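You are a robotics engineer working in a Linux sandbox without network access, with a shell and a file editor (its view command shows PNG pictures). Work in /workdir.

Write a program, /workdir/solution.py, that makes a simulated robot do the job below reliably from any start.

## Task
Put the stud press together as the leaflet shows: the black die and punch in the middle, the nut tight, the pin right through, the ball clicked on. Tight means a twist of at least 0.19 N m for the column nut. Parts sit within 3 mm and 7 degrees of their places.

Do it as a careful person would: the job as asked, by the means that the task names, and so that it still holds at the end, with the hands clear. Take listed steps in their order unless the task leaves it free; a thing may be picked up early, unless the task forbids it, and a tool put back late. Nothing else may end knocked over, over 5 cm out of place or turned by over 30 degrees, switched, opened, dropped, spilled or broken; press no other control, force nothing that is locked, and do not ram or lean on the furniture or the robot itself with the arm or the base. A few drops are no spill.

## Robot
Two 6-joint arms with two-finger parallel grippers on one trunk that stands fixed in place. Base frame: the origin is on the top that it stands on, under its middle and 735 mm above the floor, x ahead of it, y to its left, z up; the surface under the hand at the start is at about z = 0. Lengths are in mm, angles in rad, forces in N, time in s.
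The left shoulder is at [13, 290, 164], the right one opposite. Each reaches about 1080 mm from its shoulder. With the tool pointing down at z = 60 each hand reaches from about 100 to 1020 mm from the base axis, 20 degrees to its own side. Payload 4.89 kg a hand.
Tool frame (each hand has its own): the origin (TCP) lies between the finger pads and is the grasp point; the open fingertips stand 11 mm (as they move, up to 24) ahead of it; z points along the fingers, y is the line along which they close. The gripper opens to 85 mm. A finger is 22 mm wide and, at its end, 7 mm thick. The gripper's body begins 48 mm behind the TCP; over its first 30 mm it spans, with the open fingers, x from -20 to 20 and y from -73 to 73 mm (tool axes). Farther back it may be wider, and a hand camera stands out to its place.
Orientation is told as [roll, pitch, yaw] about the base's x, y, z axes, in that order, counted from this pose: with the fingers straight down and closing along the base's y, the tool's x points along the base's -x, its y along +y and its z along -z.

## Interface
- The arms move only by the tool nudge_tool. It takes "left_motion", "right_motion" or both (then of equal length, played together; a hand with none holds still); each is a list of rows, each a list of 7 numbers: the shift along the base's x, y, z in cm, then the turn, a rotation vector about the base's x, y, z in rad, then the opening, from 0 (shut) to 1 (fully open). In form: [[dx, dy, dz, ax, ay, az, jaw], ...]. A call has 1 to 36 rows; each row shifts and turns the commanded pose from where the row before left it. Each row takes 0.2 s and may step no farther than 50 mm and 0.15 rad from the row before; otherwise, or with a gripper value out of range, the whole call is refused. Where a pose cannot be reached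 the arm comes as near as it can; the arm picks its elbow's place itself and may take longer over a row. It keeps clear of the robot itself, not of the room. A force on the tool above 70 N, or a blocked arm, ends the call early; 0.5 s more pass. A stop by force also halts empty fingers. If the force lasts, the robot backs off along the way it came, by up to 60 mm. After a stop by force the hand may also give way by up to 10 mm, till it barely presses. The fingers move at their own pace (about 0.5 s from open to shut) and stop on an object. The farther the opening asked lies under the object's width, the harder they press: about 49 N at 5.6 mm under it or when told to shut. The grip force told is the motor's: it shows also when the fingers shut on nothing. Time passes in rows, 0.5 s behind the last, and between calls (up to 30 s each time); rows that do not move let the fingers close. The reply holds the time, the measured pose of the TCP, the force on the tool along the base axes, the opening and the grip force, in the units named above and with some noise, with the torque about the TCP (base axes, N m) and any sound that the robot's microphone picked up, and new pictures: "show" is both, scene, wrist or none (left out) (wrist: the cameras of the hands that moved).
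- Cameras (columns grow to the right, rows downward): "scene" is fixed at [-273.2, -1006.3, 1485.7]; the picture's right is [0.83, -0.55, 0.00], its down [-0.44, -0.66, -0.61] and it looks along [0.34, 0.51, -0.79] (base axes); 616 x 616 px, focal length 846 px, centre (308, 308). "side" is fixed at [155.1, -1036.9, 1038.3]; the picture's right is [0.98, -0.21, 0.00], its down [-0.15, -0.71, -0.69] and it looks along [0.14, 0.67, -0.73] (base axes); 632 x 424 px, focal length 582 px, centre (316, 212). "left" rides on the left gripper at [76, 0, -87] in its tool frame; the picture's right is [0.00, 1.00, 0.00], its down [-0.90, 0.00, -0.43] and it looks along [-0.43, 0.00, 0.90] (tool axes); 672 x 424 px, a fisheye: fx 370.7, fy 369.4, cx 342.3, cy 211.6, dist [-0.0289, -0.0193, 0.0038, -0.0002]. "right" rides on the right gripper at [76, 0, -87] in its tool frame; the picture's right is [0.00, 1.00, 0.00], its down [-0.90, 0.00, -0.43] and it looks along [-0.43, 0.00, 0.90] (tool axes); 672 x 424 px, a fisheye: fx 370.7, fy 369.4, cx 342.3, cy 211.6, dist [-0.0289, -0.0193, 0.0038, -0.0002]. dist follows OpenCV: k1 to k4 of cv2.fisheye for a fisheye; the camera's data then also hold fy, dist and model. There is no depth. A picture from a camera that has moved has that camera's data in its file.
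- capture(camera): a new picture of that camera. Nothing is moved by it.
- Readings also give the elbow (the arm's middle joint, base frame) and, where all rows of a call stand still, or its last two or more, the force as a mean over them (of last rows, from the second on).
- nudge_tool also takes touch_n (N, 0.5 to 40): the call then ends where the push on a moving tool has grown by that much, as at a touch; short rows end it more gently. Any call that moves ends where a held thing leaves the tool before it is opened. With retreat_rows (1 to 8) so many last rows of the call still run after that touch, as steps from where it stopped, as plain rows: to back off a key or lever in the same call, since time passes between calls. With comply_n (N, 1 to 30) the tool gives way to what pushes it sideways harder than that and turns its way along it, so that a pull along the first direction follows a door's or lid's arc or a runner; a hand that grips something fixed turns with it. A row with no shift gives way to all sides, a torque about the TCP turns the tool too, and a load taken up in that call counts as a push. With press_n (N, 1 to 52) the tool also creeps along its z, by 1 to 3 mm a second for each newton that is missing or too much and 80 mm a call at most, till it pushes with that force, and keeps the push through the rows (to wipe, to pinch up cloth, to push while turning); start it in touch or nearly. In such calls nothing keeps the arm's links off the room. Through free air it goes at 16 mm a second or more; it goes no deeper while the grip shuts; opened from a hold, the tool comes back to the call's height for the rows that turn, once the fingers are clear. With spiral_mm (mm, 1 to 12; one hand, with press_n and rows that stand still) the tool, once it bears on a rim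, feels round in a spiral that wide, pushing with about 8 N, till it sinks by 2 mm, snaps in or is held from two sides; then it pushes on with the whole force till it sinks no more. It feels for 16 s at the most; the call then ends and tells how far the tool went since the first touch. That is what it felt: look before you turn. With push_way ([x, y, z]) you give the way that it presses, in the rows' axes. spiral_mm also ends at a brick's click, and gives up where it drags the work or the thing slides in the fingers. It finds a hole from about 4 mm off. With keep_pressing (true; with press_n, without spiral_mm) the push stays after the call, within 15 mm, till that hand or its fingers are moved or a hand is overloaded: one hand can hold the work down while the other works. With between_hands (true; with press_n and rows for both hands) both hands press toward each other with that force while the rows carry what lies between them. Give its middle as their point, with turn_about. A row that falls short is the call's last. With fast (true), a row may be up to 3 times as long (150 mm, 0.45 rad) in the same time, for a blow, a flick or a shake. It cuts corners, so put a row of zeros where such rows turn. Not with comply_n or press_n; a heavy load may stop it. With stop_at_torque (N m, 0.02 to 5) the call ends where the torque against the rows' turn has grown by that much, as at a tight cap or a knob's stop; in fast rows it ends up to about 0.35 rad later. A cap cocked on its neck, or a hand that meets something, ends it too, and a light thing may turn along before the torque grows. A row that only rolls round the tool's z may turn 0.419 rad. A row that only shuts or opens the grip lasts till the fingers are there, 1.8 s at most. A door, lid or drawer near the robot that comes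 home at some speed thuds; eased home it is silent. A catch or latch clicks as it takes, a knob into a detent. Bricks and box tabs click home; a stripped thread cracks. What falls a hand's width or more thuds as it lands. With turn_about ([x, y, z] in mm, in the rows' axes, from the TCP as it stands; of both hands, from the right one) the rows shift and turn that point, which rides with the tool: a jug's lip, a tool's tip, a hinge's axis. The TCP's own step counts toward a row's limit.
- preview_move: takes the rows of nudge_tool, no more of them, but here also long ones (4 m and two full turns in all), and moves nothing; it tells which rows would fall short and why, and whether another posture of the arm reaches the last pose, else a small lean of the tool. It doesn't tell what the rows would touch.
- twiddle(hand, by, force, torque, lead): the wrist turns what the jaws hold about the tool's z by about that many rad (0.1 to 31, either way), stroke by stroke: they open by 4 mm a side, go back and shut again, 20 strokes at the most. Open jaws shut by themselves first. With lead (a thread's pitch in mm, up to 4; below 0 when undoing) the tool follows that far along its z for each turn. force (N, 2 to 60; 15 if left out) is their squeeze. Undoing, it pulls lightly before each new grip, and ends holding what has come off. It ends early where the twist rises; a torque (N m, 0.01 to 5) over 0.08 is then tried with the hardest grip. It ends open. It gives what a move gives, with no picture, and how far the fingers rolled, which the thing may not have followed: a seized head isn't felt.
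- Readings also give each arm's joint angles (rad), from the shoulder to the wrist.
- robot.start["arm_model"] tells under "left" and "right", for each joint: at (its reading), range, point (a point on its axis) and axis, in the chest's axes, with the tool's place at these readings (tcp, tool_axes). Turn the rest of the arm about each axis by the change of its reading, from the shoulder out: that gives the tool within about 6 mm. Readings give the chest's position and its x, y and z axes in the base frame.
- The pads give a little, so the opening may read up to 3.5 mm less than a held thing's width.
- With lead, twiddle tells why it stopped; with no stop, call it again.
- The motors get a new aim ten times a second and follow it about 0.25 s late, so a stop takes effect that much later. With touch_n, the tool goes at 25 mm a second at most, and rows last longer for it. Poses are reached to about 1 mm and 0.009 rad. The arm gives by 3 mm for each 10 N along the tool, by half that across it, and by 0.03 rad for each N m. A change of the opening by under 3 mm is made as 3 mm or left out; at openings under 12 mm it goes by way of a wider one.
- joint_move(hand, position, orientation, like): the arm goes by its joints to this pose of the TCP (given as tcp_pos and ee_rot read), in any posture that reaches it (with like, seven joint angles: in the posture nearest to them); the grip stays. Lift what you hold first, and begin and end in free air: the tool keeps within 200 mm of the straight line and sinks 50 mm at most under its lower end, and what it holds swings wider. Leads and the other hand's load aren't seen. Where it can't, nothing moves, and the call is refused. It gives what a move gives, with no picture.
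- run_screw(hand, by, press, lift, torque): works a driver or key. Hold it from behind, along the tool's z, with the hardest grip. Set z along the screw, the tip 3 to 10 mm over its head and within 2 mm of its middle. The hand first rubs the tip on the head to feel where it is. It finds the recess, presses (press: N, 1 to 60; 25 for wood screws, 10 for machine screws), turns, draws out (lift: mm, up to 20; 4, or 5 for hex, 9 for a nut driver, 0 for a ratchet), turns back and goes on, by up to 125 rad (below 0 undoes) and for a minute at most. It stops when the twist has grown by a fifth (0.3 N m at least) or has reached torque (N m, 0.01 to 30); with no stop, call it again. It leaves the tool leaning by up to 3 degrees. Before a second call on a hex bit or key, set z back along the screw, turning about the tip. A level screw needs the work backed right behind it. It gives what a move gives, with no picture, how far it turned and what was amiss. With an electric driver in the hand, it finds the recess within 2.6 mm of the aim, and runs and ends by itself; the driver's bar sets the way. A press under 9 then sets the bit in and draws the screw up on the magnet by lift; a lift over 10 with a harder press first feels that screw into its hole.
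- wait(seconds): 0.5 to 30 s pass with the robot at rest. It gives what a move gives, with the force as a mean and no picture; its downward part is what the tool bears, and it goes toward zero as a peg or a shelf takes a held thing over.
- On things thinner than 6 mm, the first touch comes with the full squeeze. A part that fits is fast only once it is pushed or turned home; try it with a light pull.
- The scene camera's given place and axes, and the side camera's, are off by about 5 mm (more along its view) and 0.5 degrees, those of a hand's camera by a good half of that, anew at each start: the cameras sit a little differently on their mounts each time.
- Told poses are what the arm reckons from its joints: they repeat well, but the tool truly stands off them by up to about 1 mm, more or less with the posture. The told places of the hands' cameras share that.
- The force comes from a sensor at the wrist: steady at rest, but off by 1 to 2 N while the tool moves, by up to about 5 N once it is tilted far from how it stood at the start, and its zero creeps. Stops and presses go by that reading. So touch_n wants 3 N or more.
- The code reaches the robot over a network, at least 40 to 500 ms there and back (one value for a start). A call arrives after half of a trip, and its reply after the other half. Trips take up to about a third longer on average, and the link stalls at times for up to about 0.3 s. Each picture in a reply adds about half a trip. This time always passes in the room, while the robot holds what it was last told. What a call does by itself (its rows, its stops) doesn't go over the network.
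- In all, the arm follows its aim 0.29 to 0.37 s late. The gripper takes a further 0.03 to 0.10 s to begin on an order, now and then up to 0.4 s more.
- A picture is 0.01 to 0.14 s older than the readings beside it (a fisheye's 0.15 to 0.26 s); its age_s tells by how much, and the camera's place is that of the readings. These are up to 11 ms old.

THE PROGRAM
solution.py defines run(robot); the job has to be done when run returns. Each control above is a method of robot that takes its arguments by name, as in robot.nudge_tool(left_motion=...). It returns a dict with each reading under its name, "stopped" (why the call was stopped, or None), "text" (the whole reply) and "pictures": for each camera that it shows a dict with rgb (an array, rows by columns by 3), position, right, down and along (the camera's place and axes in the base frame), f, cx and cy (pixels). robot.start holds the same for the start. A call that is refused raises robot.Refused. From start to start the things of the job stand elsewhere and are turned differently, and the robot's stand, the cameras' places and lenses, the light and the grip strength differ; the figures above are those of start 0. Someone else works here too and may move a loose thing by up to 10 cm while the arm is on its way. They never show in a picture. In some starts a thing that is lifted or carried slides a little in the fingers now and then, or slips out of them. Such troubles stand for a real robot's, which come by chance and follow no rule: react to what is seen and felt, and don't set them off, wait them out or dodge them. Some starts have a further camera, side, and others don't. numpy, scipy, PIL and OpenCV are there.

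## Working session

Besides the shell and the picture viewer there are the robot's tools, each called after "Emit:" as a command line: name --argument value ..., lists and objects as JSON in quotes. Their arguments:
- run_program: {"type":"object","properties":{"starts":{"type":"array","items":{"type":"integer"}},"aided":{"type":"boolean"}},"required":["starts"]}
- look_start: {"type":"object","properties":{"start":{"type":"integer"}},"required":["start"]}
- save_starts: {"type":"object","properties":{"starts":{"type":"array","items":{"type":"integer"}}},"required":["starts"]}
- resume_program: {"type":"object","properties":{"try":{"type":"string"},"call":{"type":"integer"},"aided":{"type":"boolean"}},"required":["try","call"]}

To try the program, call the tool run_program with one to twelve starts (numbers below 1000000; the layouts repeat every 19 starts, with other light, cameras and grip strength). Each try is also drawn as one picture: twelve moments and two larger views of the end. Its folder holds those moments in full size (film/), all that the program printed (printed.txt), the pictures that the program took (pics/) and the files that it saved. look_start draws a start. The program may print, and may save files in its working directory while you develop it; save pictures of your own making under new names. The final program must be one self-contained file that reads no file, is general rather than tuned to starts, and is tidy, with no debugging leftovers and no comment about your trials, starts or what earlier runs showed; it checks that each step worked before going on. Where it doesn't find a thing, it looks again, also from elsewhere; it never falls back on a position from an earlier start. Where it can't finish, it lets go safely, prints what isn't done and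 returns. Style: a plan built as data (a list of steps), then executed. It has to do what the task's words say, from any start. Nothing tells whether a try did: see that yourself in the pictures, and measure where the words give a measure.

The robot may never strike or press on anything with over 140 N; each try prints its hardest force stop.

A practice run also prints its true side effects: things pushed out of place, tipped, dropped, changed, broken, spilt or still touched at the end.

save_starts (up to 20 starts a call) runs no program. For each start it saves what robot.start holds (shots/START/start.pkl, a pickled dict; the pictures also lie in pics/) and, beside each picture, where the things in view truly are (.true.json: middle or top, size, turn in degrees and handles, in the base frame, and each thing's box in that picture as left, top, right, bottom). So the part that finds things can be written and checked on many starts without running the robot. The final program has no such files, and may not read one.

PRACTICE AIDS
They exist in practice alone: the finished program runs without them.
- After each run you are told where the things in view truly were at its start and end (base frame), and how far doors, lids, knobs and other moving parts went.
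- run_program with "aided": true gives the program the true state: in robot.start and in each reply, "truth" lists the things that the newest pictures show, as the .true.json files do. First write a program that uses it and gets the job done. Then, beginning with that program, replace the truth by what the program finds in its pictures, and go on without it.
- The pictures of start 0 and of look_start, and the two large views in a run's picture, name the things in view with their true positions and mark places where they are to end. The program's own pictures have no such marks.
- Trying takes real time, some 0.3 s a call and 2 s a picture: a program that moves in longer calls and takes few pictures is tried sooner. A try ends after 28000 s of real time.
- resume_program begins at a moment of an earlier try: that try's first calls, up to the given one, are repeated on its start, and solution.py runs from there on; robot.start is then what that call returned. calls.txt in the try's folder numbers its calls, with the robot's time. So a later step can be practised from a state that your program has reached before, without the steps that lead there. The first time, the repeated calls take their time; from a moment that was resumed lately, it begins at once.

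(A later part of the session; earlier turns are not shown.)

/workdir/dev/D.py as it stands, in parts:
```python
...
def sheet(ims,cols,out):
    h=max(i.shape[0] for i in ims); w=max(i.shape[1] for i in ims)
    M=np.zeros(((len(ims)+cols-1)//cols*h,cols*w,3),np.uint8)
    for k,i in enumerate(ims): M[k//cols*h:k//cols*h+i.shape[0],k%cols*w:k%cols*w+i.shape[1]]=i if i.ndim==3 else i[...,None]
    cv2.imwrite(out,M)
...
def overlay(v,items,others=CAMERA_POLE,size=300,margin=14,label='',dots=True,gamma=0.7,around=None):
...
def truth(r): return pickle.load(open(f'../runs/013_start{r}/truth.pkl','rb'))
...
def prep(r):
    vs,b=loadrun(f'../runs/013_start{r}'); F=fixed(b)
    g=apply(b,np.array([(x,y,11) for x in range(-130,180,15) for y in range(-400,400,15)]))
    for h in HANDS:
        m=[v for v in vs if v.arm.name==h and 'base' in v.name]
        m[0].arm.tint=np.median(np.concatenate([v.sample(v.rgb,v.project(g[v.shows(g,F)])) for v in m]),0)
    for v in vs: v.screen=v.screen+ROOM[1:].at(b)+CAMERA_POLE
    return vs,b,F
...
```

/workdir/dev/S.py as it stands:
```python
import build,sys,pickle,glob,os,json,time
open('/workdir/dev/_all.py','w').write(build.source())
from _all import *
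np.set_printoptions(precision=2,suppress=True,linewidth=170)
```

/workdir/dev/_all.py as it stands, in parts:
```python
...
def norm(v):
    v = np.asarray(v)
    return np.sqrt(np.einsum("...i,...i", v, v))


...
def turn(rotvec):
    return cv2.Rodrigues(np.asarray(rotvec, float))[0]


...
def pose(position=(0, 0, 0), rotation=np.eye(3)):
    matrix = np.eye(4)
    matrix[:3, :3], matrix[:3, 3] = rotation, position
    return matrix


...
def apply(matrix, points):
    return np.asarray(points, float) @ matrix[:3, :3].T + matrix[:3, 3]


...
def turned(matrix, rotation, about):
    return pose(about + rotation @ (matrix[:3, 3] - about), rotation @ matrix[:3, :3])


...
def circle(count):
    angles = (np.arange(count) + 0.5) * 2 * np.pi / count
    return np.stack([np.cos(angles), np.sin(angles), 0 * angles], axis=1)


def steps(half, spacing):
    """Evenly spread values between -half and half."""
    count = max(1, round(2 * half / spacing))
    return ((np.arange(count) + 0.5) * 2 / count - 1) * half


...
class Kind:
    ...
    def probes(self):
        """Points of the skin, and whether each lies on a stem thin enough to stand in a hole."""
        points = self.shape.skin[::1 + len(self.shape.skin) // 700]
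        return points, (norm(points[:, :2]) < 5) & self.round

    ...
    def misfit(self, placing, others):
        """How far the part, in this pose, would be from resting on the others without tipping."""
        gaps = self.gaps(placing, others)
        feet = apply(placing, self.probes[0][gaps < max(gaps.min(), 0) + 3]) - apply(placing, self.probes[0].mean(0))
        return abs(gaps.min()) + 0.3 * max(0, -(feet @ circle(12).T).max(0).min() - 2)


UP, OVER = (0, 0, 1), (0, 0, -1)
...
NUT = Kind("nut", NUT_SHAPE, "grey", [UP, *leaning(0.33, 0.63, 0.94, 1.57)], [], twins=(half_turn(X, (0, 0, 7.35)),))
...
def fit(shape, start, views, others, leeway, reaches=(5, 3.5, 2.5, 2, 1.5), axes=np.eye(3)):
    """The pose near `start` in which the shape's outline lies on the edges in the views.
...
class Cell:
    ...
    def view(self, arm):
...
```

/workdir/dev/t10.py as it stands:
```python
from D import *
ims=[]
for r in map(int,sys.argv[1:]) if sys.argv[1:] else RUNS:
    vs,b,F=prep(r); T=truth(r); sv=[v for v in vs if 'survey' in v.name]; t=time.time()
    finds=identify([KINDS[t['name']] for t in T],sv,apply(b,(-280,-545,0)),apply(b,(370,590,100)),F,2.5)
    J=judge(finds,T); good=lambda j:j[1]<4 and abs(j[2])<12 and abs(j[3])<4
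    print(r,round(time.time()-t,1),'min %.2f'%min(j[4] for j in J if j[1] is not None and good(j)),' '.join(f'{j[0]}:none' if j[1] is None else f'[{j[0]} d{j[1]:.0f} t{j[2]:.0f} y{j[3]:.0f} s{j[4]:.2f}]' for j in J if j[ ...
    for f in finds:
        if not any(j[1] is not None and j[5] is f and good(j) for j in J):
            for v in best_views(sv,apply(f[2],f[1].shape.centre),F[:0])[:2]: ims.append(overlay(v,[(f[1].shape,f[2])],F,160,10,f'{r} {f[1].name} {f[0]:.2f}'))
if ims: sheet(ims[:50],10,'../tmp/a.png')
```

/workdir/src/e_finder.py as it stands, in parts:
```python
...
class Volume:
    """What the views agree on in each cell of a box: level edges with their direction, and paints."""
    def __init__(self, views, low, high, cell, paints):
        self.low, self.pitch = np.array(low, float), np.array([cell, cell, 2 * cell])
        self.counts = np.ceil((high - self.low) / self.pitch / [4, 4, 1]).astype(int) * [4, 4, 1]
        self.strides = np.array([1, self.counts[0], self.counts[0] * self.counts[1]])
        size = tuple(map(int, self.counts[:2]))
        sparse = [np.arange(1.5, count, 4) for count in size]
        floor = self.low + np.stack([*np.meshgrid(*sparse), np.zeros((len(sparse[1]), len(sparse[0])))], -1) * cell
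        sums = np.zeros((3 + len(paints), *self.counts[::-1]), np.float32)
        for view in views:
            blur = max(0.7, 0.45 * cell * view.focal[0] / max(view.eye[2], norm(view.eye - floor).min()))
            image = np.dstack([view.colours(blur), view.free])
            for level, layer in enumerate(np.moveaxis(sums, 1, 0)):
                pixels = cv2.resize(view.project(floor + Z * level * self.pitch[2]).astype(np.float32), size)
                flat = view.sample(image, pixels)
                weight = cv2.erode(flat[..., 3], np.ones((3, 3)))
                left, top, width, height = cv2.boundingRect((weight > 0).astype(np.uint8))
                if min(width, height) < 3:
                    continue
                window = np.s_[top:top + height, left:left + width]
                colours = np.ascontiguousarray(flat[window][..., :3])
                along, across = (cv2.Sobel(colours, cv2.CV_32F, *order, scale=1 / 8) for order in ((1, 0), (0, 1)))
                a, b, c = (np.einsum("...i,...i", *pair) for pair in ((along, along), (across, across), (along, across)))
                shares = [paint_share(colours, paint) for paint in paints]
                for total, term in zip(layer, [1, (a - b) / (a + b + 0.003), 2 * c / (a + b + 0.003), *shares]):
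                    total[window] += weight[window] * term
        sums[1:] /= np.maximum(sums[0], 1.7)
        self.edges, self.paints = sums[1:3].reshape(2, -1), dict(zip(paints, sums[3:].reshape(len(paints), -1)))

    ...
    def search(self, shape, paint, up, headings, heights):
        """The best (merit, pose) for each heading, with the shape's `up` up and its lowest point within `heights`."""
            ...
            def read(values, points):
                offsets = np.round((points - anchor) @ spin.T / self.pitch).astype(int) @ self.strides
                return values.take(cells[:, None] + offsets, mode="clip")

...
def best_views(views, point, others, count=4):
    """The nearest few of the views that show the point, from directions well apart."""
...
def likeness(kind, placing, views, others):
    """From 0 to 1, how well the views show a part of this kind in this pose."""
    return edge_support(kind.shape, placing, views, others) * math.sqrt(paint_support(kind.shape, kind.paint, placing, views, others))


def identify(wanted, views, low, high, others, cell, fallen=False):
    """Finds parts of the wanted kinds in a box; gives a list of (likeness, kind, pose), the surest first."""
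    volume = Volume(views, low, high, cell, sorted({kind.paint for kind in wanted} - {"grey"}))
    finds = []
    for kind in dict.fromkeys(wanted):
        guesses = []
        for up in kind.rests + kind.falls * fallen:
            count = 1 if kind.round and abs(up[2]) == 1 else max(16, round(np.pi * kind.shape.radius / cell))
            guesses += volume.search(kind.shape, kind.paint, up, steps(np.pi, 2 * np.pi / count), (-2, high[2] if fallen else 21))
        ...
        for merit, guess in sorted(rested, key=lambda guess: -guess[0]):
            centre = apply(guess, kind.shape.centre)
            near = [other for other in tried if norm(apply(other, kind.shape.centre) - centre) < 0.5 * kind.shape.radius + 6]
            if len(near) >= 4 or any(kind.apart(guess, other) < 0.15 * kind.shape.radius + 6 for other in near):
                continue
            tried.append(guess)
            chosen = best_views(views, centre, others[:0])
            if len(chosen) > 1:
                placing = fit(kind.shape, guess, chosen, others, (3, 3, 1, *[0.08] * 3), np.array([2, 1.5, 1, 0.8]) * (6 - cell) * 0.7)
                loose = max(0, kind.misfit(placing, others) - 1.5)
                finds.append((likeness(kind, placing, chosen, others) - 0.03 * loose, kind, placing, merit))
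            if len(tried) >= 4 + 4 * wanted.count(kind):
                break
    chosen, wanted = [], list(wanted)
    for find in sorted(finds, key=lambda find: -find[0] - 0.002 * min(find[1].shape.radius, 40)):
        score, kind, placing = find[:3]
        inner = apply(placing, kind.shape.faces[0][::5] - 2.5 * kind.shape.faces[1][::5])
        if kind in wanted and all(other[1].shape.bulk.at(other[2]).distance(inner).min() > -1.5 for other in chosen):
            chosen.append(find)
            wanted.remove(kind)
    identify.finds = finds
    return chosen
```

View /workdir/tmp/a.png

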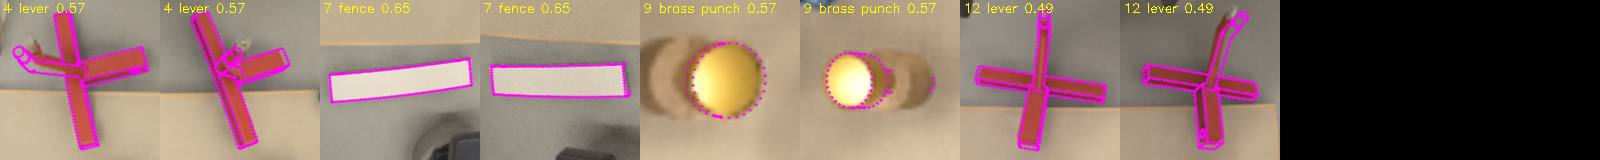

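```bash
cd /workdir; python3 - <<'E'
p='/workdir/src/e_finder.py'; s=open(p).read()
s=s.replace("        self.edges, self.paints = sums[1:3].reshape(2, -1), dict(zip(paints, sums[3:].reshape(len(paints), -1)))","        sums = sums.reshape(len(sums), -1)\n        self.edges, self.paints = sums[1:3], dict(zip(paints, sums[3:]))")
s=s.replace('''                placing = fit(kind.shape, guess, chosen, others, (3, 3, 1, *[0.08] * 3), np.array([2, 1.5, 1, 0.8]) * (6 - cell) * 0.7)
                loose = max(0, kind.misfit(placing, others) - 1.5)
                finds.append((likeness(kind, placing, chosen, others) - 0.03 * loose, kind, placing, merit))
''','''                finds.append(refine(kind, guess, chosen, others))
''')
s=s.replace('''def identify(''','''def refine(kind, guess, views, others):
    """Fits the part to the views again and again while that makes it likelier; gives (likeness, kind, pose)."""
    scale = np.mean([view.focal[0] / norm(view.eye - apply(guess, kind.shape.centre)) for view in views])
    reach, best = scale * (2.5 + 0.04 * kind.shape.radius), (-1, kind, guess)
    for _ in range(3):
        placing = fit(kind.shape, best[2], views, others, (3, 3, 1.5, 0.1, 0.1, 0.1), np.geomspace(max(reach, 3), 1.6, 4))
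        score = likeness(kind, placing, views, others) - 0.03 * max(0, kind.misfit(placing, others) - 1.5)
        gain, best = score - best[0], max(best, (score, kind, placing), key=lambda find: find[0])
        if gain < 0.02 or score < 0.2:
            break
    return best


def identify(''')
open(p,'w').write(s)
E
cd dev; (python3 t10.py > ../tmp/t10.txt &) ; sed -i "s#tmp/a.png#tmp/b.png#" t11.py; python3 t11.py; cat ../tmp/t10.txt
```

```text
3 9.7 
4 9.6  [lever d10 t-2 y1 s0.33]
5 10.0  [spring d43 t2 y0 s0.70]
7 8.0 
8 9.7 
9 9.9  [fence d3 t-5 y0 s0.65] [brass punch d65 t1 y0 s0.79] [nut d3 t-9 y0 s0.60]
12 9.1  [lever d11 t-5 y-3 s0.39]
13 10.4 
17 10.9  [brass punch d42 t3 y0 s0.78]
18 10.1 
fence 10 med [-0.32  0.    0.07  0.11  0.    0.83] mad [0.73 1.07 0.36 0.09 0.29 0.06] min 0.65
head 9 med [ 0.06 -0.37 -0.7   0.18 -0.19  0.69] mad [0.66 0.77 0.11 0.06 0.19 0.02] min 0.65
washer 10 med [ 0.03 -0.2  -0.96  0.91  0.    0.85] mad [0.84 0.79 0.17 0.16 0.   0.04] min 0.76
brass die 20 med [-0.05  0.18 -0.24  1.38  0.    0.81] mad [0.67 0.85 0.28 0.79 0.   0.05] min 0.68
spring 29 med [-0.1   0.41  0.53  0.98  0.    0.68] mad [0.55 0.87 1.3  0.61 0.   0.05] min 0.53
brass punch 20 med [-0.22 -0.28 -0.43  0.58  0.    0.82] mad [0.57 1.28 0.27 0.43 0.   0.04] min 0.73
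black die 10 med [-0.03  0.27 -0.24  0.84  0.    0.83] mad [0.63 0.77 0.41 0.98 0.   0.06] min 0.74
black punch 10 med [-0.15  0.48 -0.48  0.15  0.    0.86] mad [0.45 0.66 0.23 0.07 0.   0.01] min 0.84
lever 10 med [ 0.27  0.19 -0.77  0.23  0.07  0.78] mad [1.42 0.78 0.46 0.15 0.41 0.06] min 0.33
pin 10 med [0.65 0.38 0.36 0.9  0.   0.71] mad [0.77 1.27 0.62 1.95 0.   0.03] min 0.66
nut 10 med [-0.28  0.12 -0.51  0.43  0.    0.69] mad [0.8  0.66 0.37 0.17 0.   0.07] min 0.6
ball 10 med [-0.21 -0.62 -0.98  0.    0.    0.88] mad [0.87 0.38 0.99 0.   0.   0.05] min 0.73
3 15.5 min 0.50 
4 15.7 min 0.49 [lever d4 t-4 y0 s0.58]
5 16.0 min 0.37 
7 15.9 min 0.57 [fence d4 t-14 y0 s0.64]
8 16.8 min 0.53 [brass punch d4 t5 y0 s0.68]
9 17.4 min 0.59 [brass punch d7 t12 y0 s0.37] nut:none
```

View /workdir/tmp/b.png

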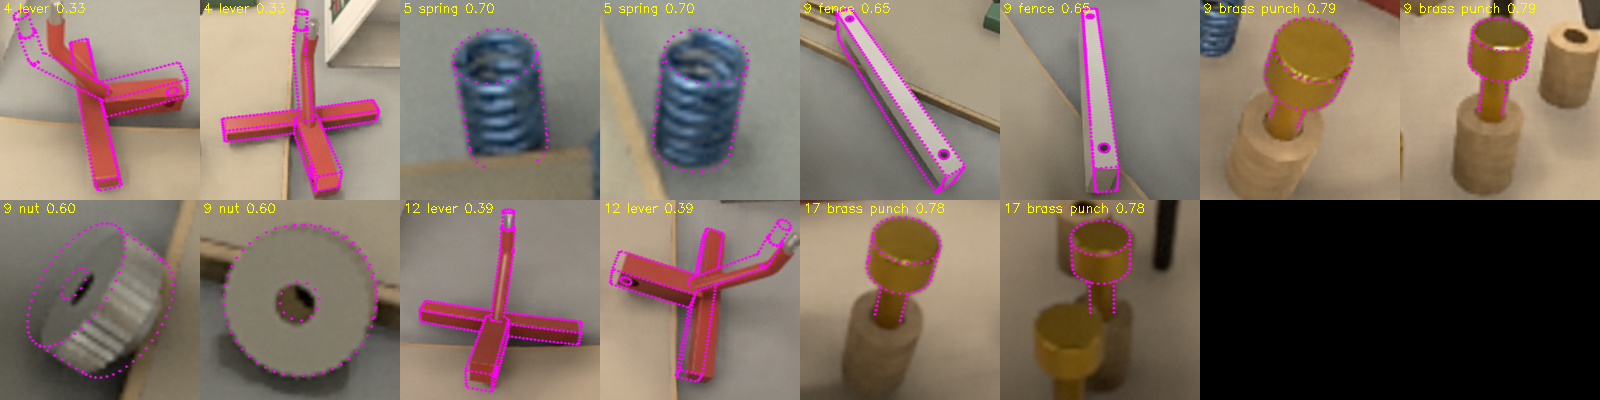

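```bash
cd /workdir; python3 - <<'E'
p='/workdir/src/e_finder.py'; s=open(p).read()
s=s.replace('''def identify(''','''def polish(find, views, others):
    """Tries a doubtful find leaning in other ways, for as long as one of them is likelier."""
    for _ in range(3):
        score, kind, placing = find
        if score < 0.72:
            middle = apply(placing, kind.probes[0].mean(0))
            find = max((refine(kind, turned(placing, turn(0.17 * axis), middle), views, others) for axis in circle(6)),
                       key=lambda find: find[0])
        if find[0] < score + 0.015:
            return score, kind, placing
    return find


def identify(''')
s=s.replace('''            chosen.append(find)
''','''            chosen.append(polish(find, best_views(views, apply(placing, kind.shape.centre), others[:0]), others))
''')
open(p,'w').write(s)
E
cd dev; python3 t11.py lever nut fence; cat > t12.py <<'E'
from D import *
ims=[]
for r in (9,4,5):
    vs,b,F=prep(r); t=[t for t in truth(r) if 'nut' in t['name']][0]; c=np.array(t['centre']); sv=[v for v in vs if 'survey' in v.name]
    V=Volume(sv,apply(b,(-280,-545,0)),apply(b,(370,590,100)),2.5,[]); g=[]
    for up in NUT.rests: g+=V.search(NUT.shape,'grey',up,steps(np.pi,2*np.pi/(1 if up==UP else 21)),(-2,21))
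    g.sort(key=lambda x:-x[0]); print(r,len(g),[round(x[0],2) for x in g[:200:20]],[(i,round(x[0],2),round(math.acos(x[1][2,2]),1)) for i,x in enumerate(g) if norm(apply(x[1],NUT.shape.centre)-c)<8][:5])
    ims+=[overlay(v,[(NUT.shape,pose(c-NUT.shape.centre))],F,200,25,dots=False) for v in best_views(sv,c,F[:0])]
sheet(ims,8,'../tmp/a.png')
E
python3 t12.py; cat ../tmp/t10.txt | tail -4
```

```text
3 3.6 
4 4.0 
5 3.7 
7 3.3 
8 3.9 
9 4.0  [nut d3 t-9 y0 s0.60]
12 3.7  [lever d3 t-1 y-0 s0.77]
13 3.5 
17 3.4 
18 3.0 
fence 10 med [-0.32 -0.39  0.07  0.11 -0.05  0.84] mad [0.43 0.73 0.36 0.09 0.25 0.07] min 0.78
lever 10 med [ 0.59 -0.06 -0.77  0.26 -0.13  0.8 ] mad [0.99 0.97 0.46 0.15 0.37 0.04] min 0.73
nut 10 med [-0.28  0.12 -0.51  0.43  0.    0.69] mad [0.8  0.66 0.37 0.17 0.   0.07] min 0.6
9 450 [np.float64(0.77), np.float64(0.69), np.float64(0.64), np.float64(0.58), np.float64(0.55), np.float64(0.52), np.float64(0.5), np.float64(0.48), np.float64(0.47), np.float64(0.45)] [(418, np.float64(0.28), 1.6)]
4 450 [np.float64(0.78), np.float64(0.71), np.float64(0.65), np.float64(0.59), np.float64(0.54), np.float64(0.5), np.float64(0.48), np.float64(0.47), np.float64(0.46), np.float64(0.45)] [(61, np.float64(0.59), 0.3), (64, np.float64(0.58), 0.3), (66, np.float64(0.57), 0.3), (69, np.float64(0.57), 0.3), (70, np.float64(0.57), 0.3)]
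5 450 [np.float64(0.76), np.float64(0.7), np.float64(0.66), np.float64(0.64), np.float64(0.6), np.float64(0.55), np.float64(0.54), np.float64(0.52), np.float64(0.5), np.float64(0.49)] [(23, np.float64(0.7), 0.3), (24, np.float64(0.7), 0.0), (25, np.float64(0.69), 0.3), (30, np.float64(0.68), 0.3), (36, np.float64(0.67), 0.3)]
12 15.5 min 0.55 
13 16.1 min 0.60 
17 16.7 min 0.50 
18 16.2 min 0.47 
```

View /workdir/tmp/a.png

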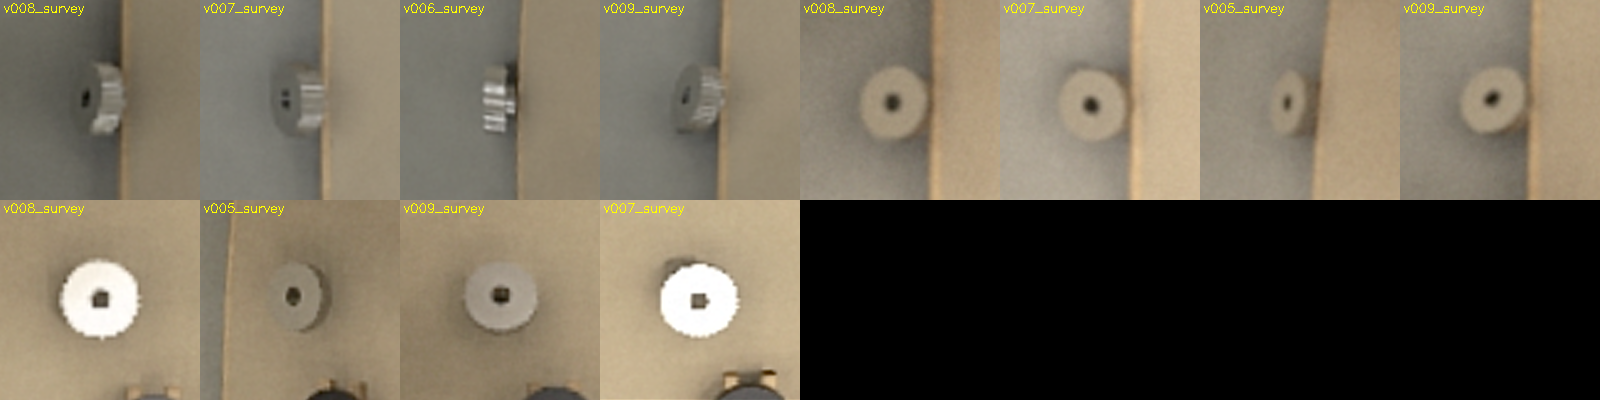

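```bash
cd /workdir && ls -la . src dev && cat dev/build.py
```

```text
.:
total 116
drwxr-xr-x  9 agent agent  4096 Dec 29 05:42 .
drwxr-xr-x 22 root  root   4096 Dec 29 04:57 ..
drwxr-xr-x  3 agent agent  4096 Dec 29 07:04 dev
drwxr-xr-x  2 agent agent  4096 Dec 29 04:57 pics
drwxr-xr-x 28 agent agent  4096 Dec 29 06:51 runs
drwxr-xr-x 21 agent agent  4096 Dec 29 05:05 shots
-rw-r--r--  1 agent agent 44063 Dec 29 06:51 solution.py
drwxr-xr-x  3 agent agent  4096 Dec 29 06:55 src
drwxr-xr-x  3 agent agent  4096 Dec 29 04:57 start0
drwxr-xr-x  2 agent agent  4096 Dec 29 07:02 tmp
-rw-r--r--  1 agent agent 25912 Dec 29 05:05 truth_all.txt
-rw-r--r--  1 agent agent   609 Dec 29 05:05 truth_list.py

dev:
total 212
drwxr-xr-x 3 agent agent  4096 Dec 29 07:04 .
drwxr-xr-x 9 agent agent  4096 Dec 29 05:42 ..
-rw-r--r-- 1 agent agent  3385 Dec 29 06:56 D.py
-rw-r--r-- 1 agent agent   177 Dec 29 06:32 S.py
drwxr-xr-x 2 agent agent  4096 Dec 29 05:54 __pycache__
-rw-r--r-- 1 agent agent 59098 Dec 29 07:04 _all.py
-rw-r--r-- 1 agent agent  7295 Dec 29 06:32 a_geometry_old.py
-rw-r--r-- 1 agent agent  3008 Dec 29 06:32 arm0.py
-rw-r--r-- 1 agent agent  2114 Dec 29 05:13 base.py
-rw-r--r-- 1 agent agent   357 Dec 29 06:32 build.py
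-rw-r--r-- 1 agent agent  8628 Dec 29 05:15 fit1.pkl
-rw-r--r-- 1 agent agent 10163 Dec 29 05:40 fit2.pkl
-rw-r--r-- 1 agent agent 10200 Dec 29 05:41 fit3.pkl
-rw-r--r-- 1 agent agent  7356 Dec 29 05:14 models0.py
-rw-r--r-- 1 agent agent   719 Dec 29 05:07 mont.py
-rw-r--r-- 1 agent agent   895 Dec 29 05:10 show.py
-rw-r--r-- 1 agent agent  3639 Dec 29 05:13 t1.py
-rw-r--r-- 1 agent agent   905 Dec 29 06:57 t10.py
-rw-r--r-- 1 agent agent  1572 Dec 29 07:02 t11.py
-rw-r--r-- 1 agent agent   707 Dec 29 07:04 t12.py
-rw-r--r-- 1 agent agent  1748 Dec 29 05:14 t2.py
-rw-r--r-- 1 agent agent  1367 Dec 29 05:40 t3.py
-rw-r--r-- 1 agent agent  1325 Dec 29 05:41 t4.py
-rw-r--r-- 1 agent agent  2891 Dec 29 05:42 t5.py
-rw-r--r-- 1 agent agent   709 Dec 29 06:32 t6.py
-rw-r--r-- 1 agent agent  1303 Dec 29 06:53 t7.py
-rw-r--r-- 1 agent agent   625 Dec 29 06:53 t8.py
-rw-r--r-- 1 agent agent  2376 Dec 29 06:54 t9.py
-rw-r--r-- 1 agent agent  4044 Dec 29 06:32 vlib.py
-rw-r--r-- 1 agent agent  3097 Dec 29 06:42 x_collect.py
-rw-r--r-- 1 agent agent  1840 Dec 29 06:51 x_prev.py

src:
total 80
drwxr-xr-x 3 agent agent  4096 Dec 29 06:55 .
drwxr-xr-x 9 agent agent  4096 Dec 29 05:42 ..
drwxr-xr-x 2 agent agent  4096 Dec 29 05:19 __pycache__
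-rw-r--r-- 1 agent agent 11483 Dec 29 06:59 a_geometry.py
-rw-r--r-- 1 agent agent  8845 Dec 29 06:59 b_models.py
-rw-r--r-- 1 agent agent  9398 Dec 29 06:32 c_arm.py
-rw-r--r-- 1 agent agent  9506 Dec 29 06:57 d_vision.py
-rw-r--r-- 1 agent agent 12147 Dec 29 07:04 e_finder.py
-rw-r--r-- 1 agent agent  7709 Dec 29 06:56 f_cell.py
import glob,sys
def source(upto='z'):
    return '\n\n'.join(open(f).read().strip('\n')+'\n' for f in sorted(glob.glob('/workdir/src/*.py')) if f.split('/')[-1][0]<=upto)
if __name__=='__main__':
    extra=''.join('\n\n'+open(f).read() for f in sys.argv[2:])
    open('/workdir/solution.py','w').write(source(sys.argv[1] if len(sys.argv)>1 else 'z')+extra)
```

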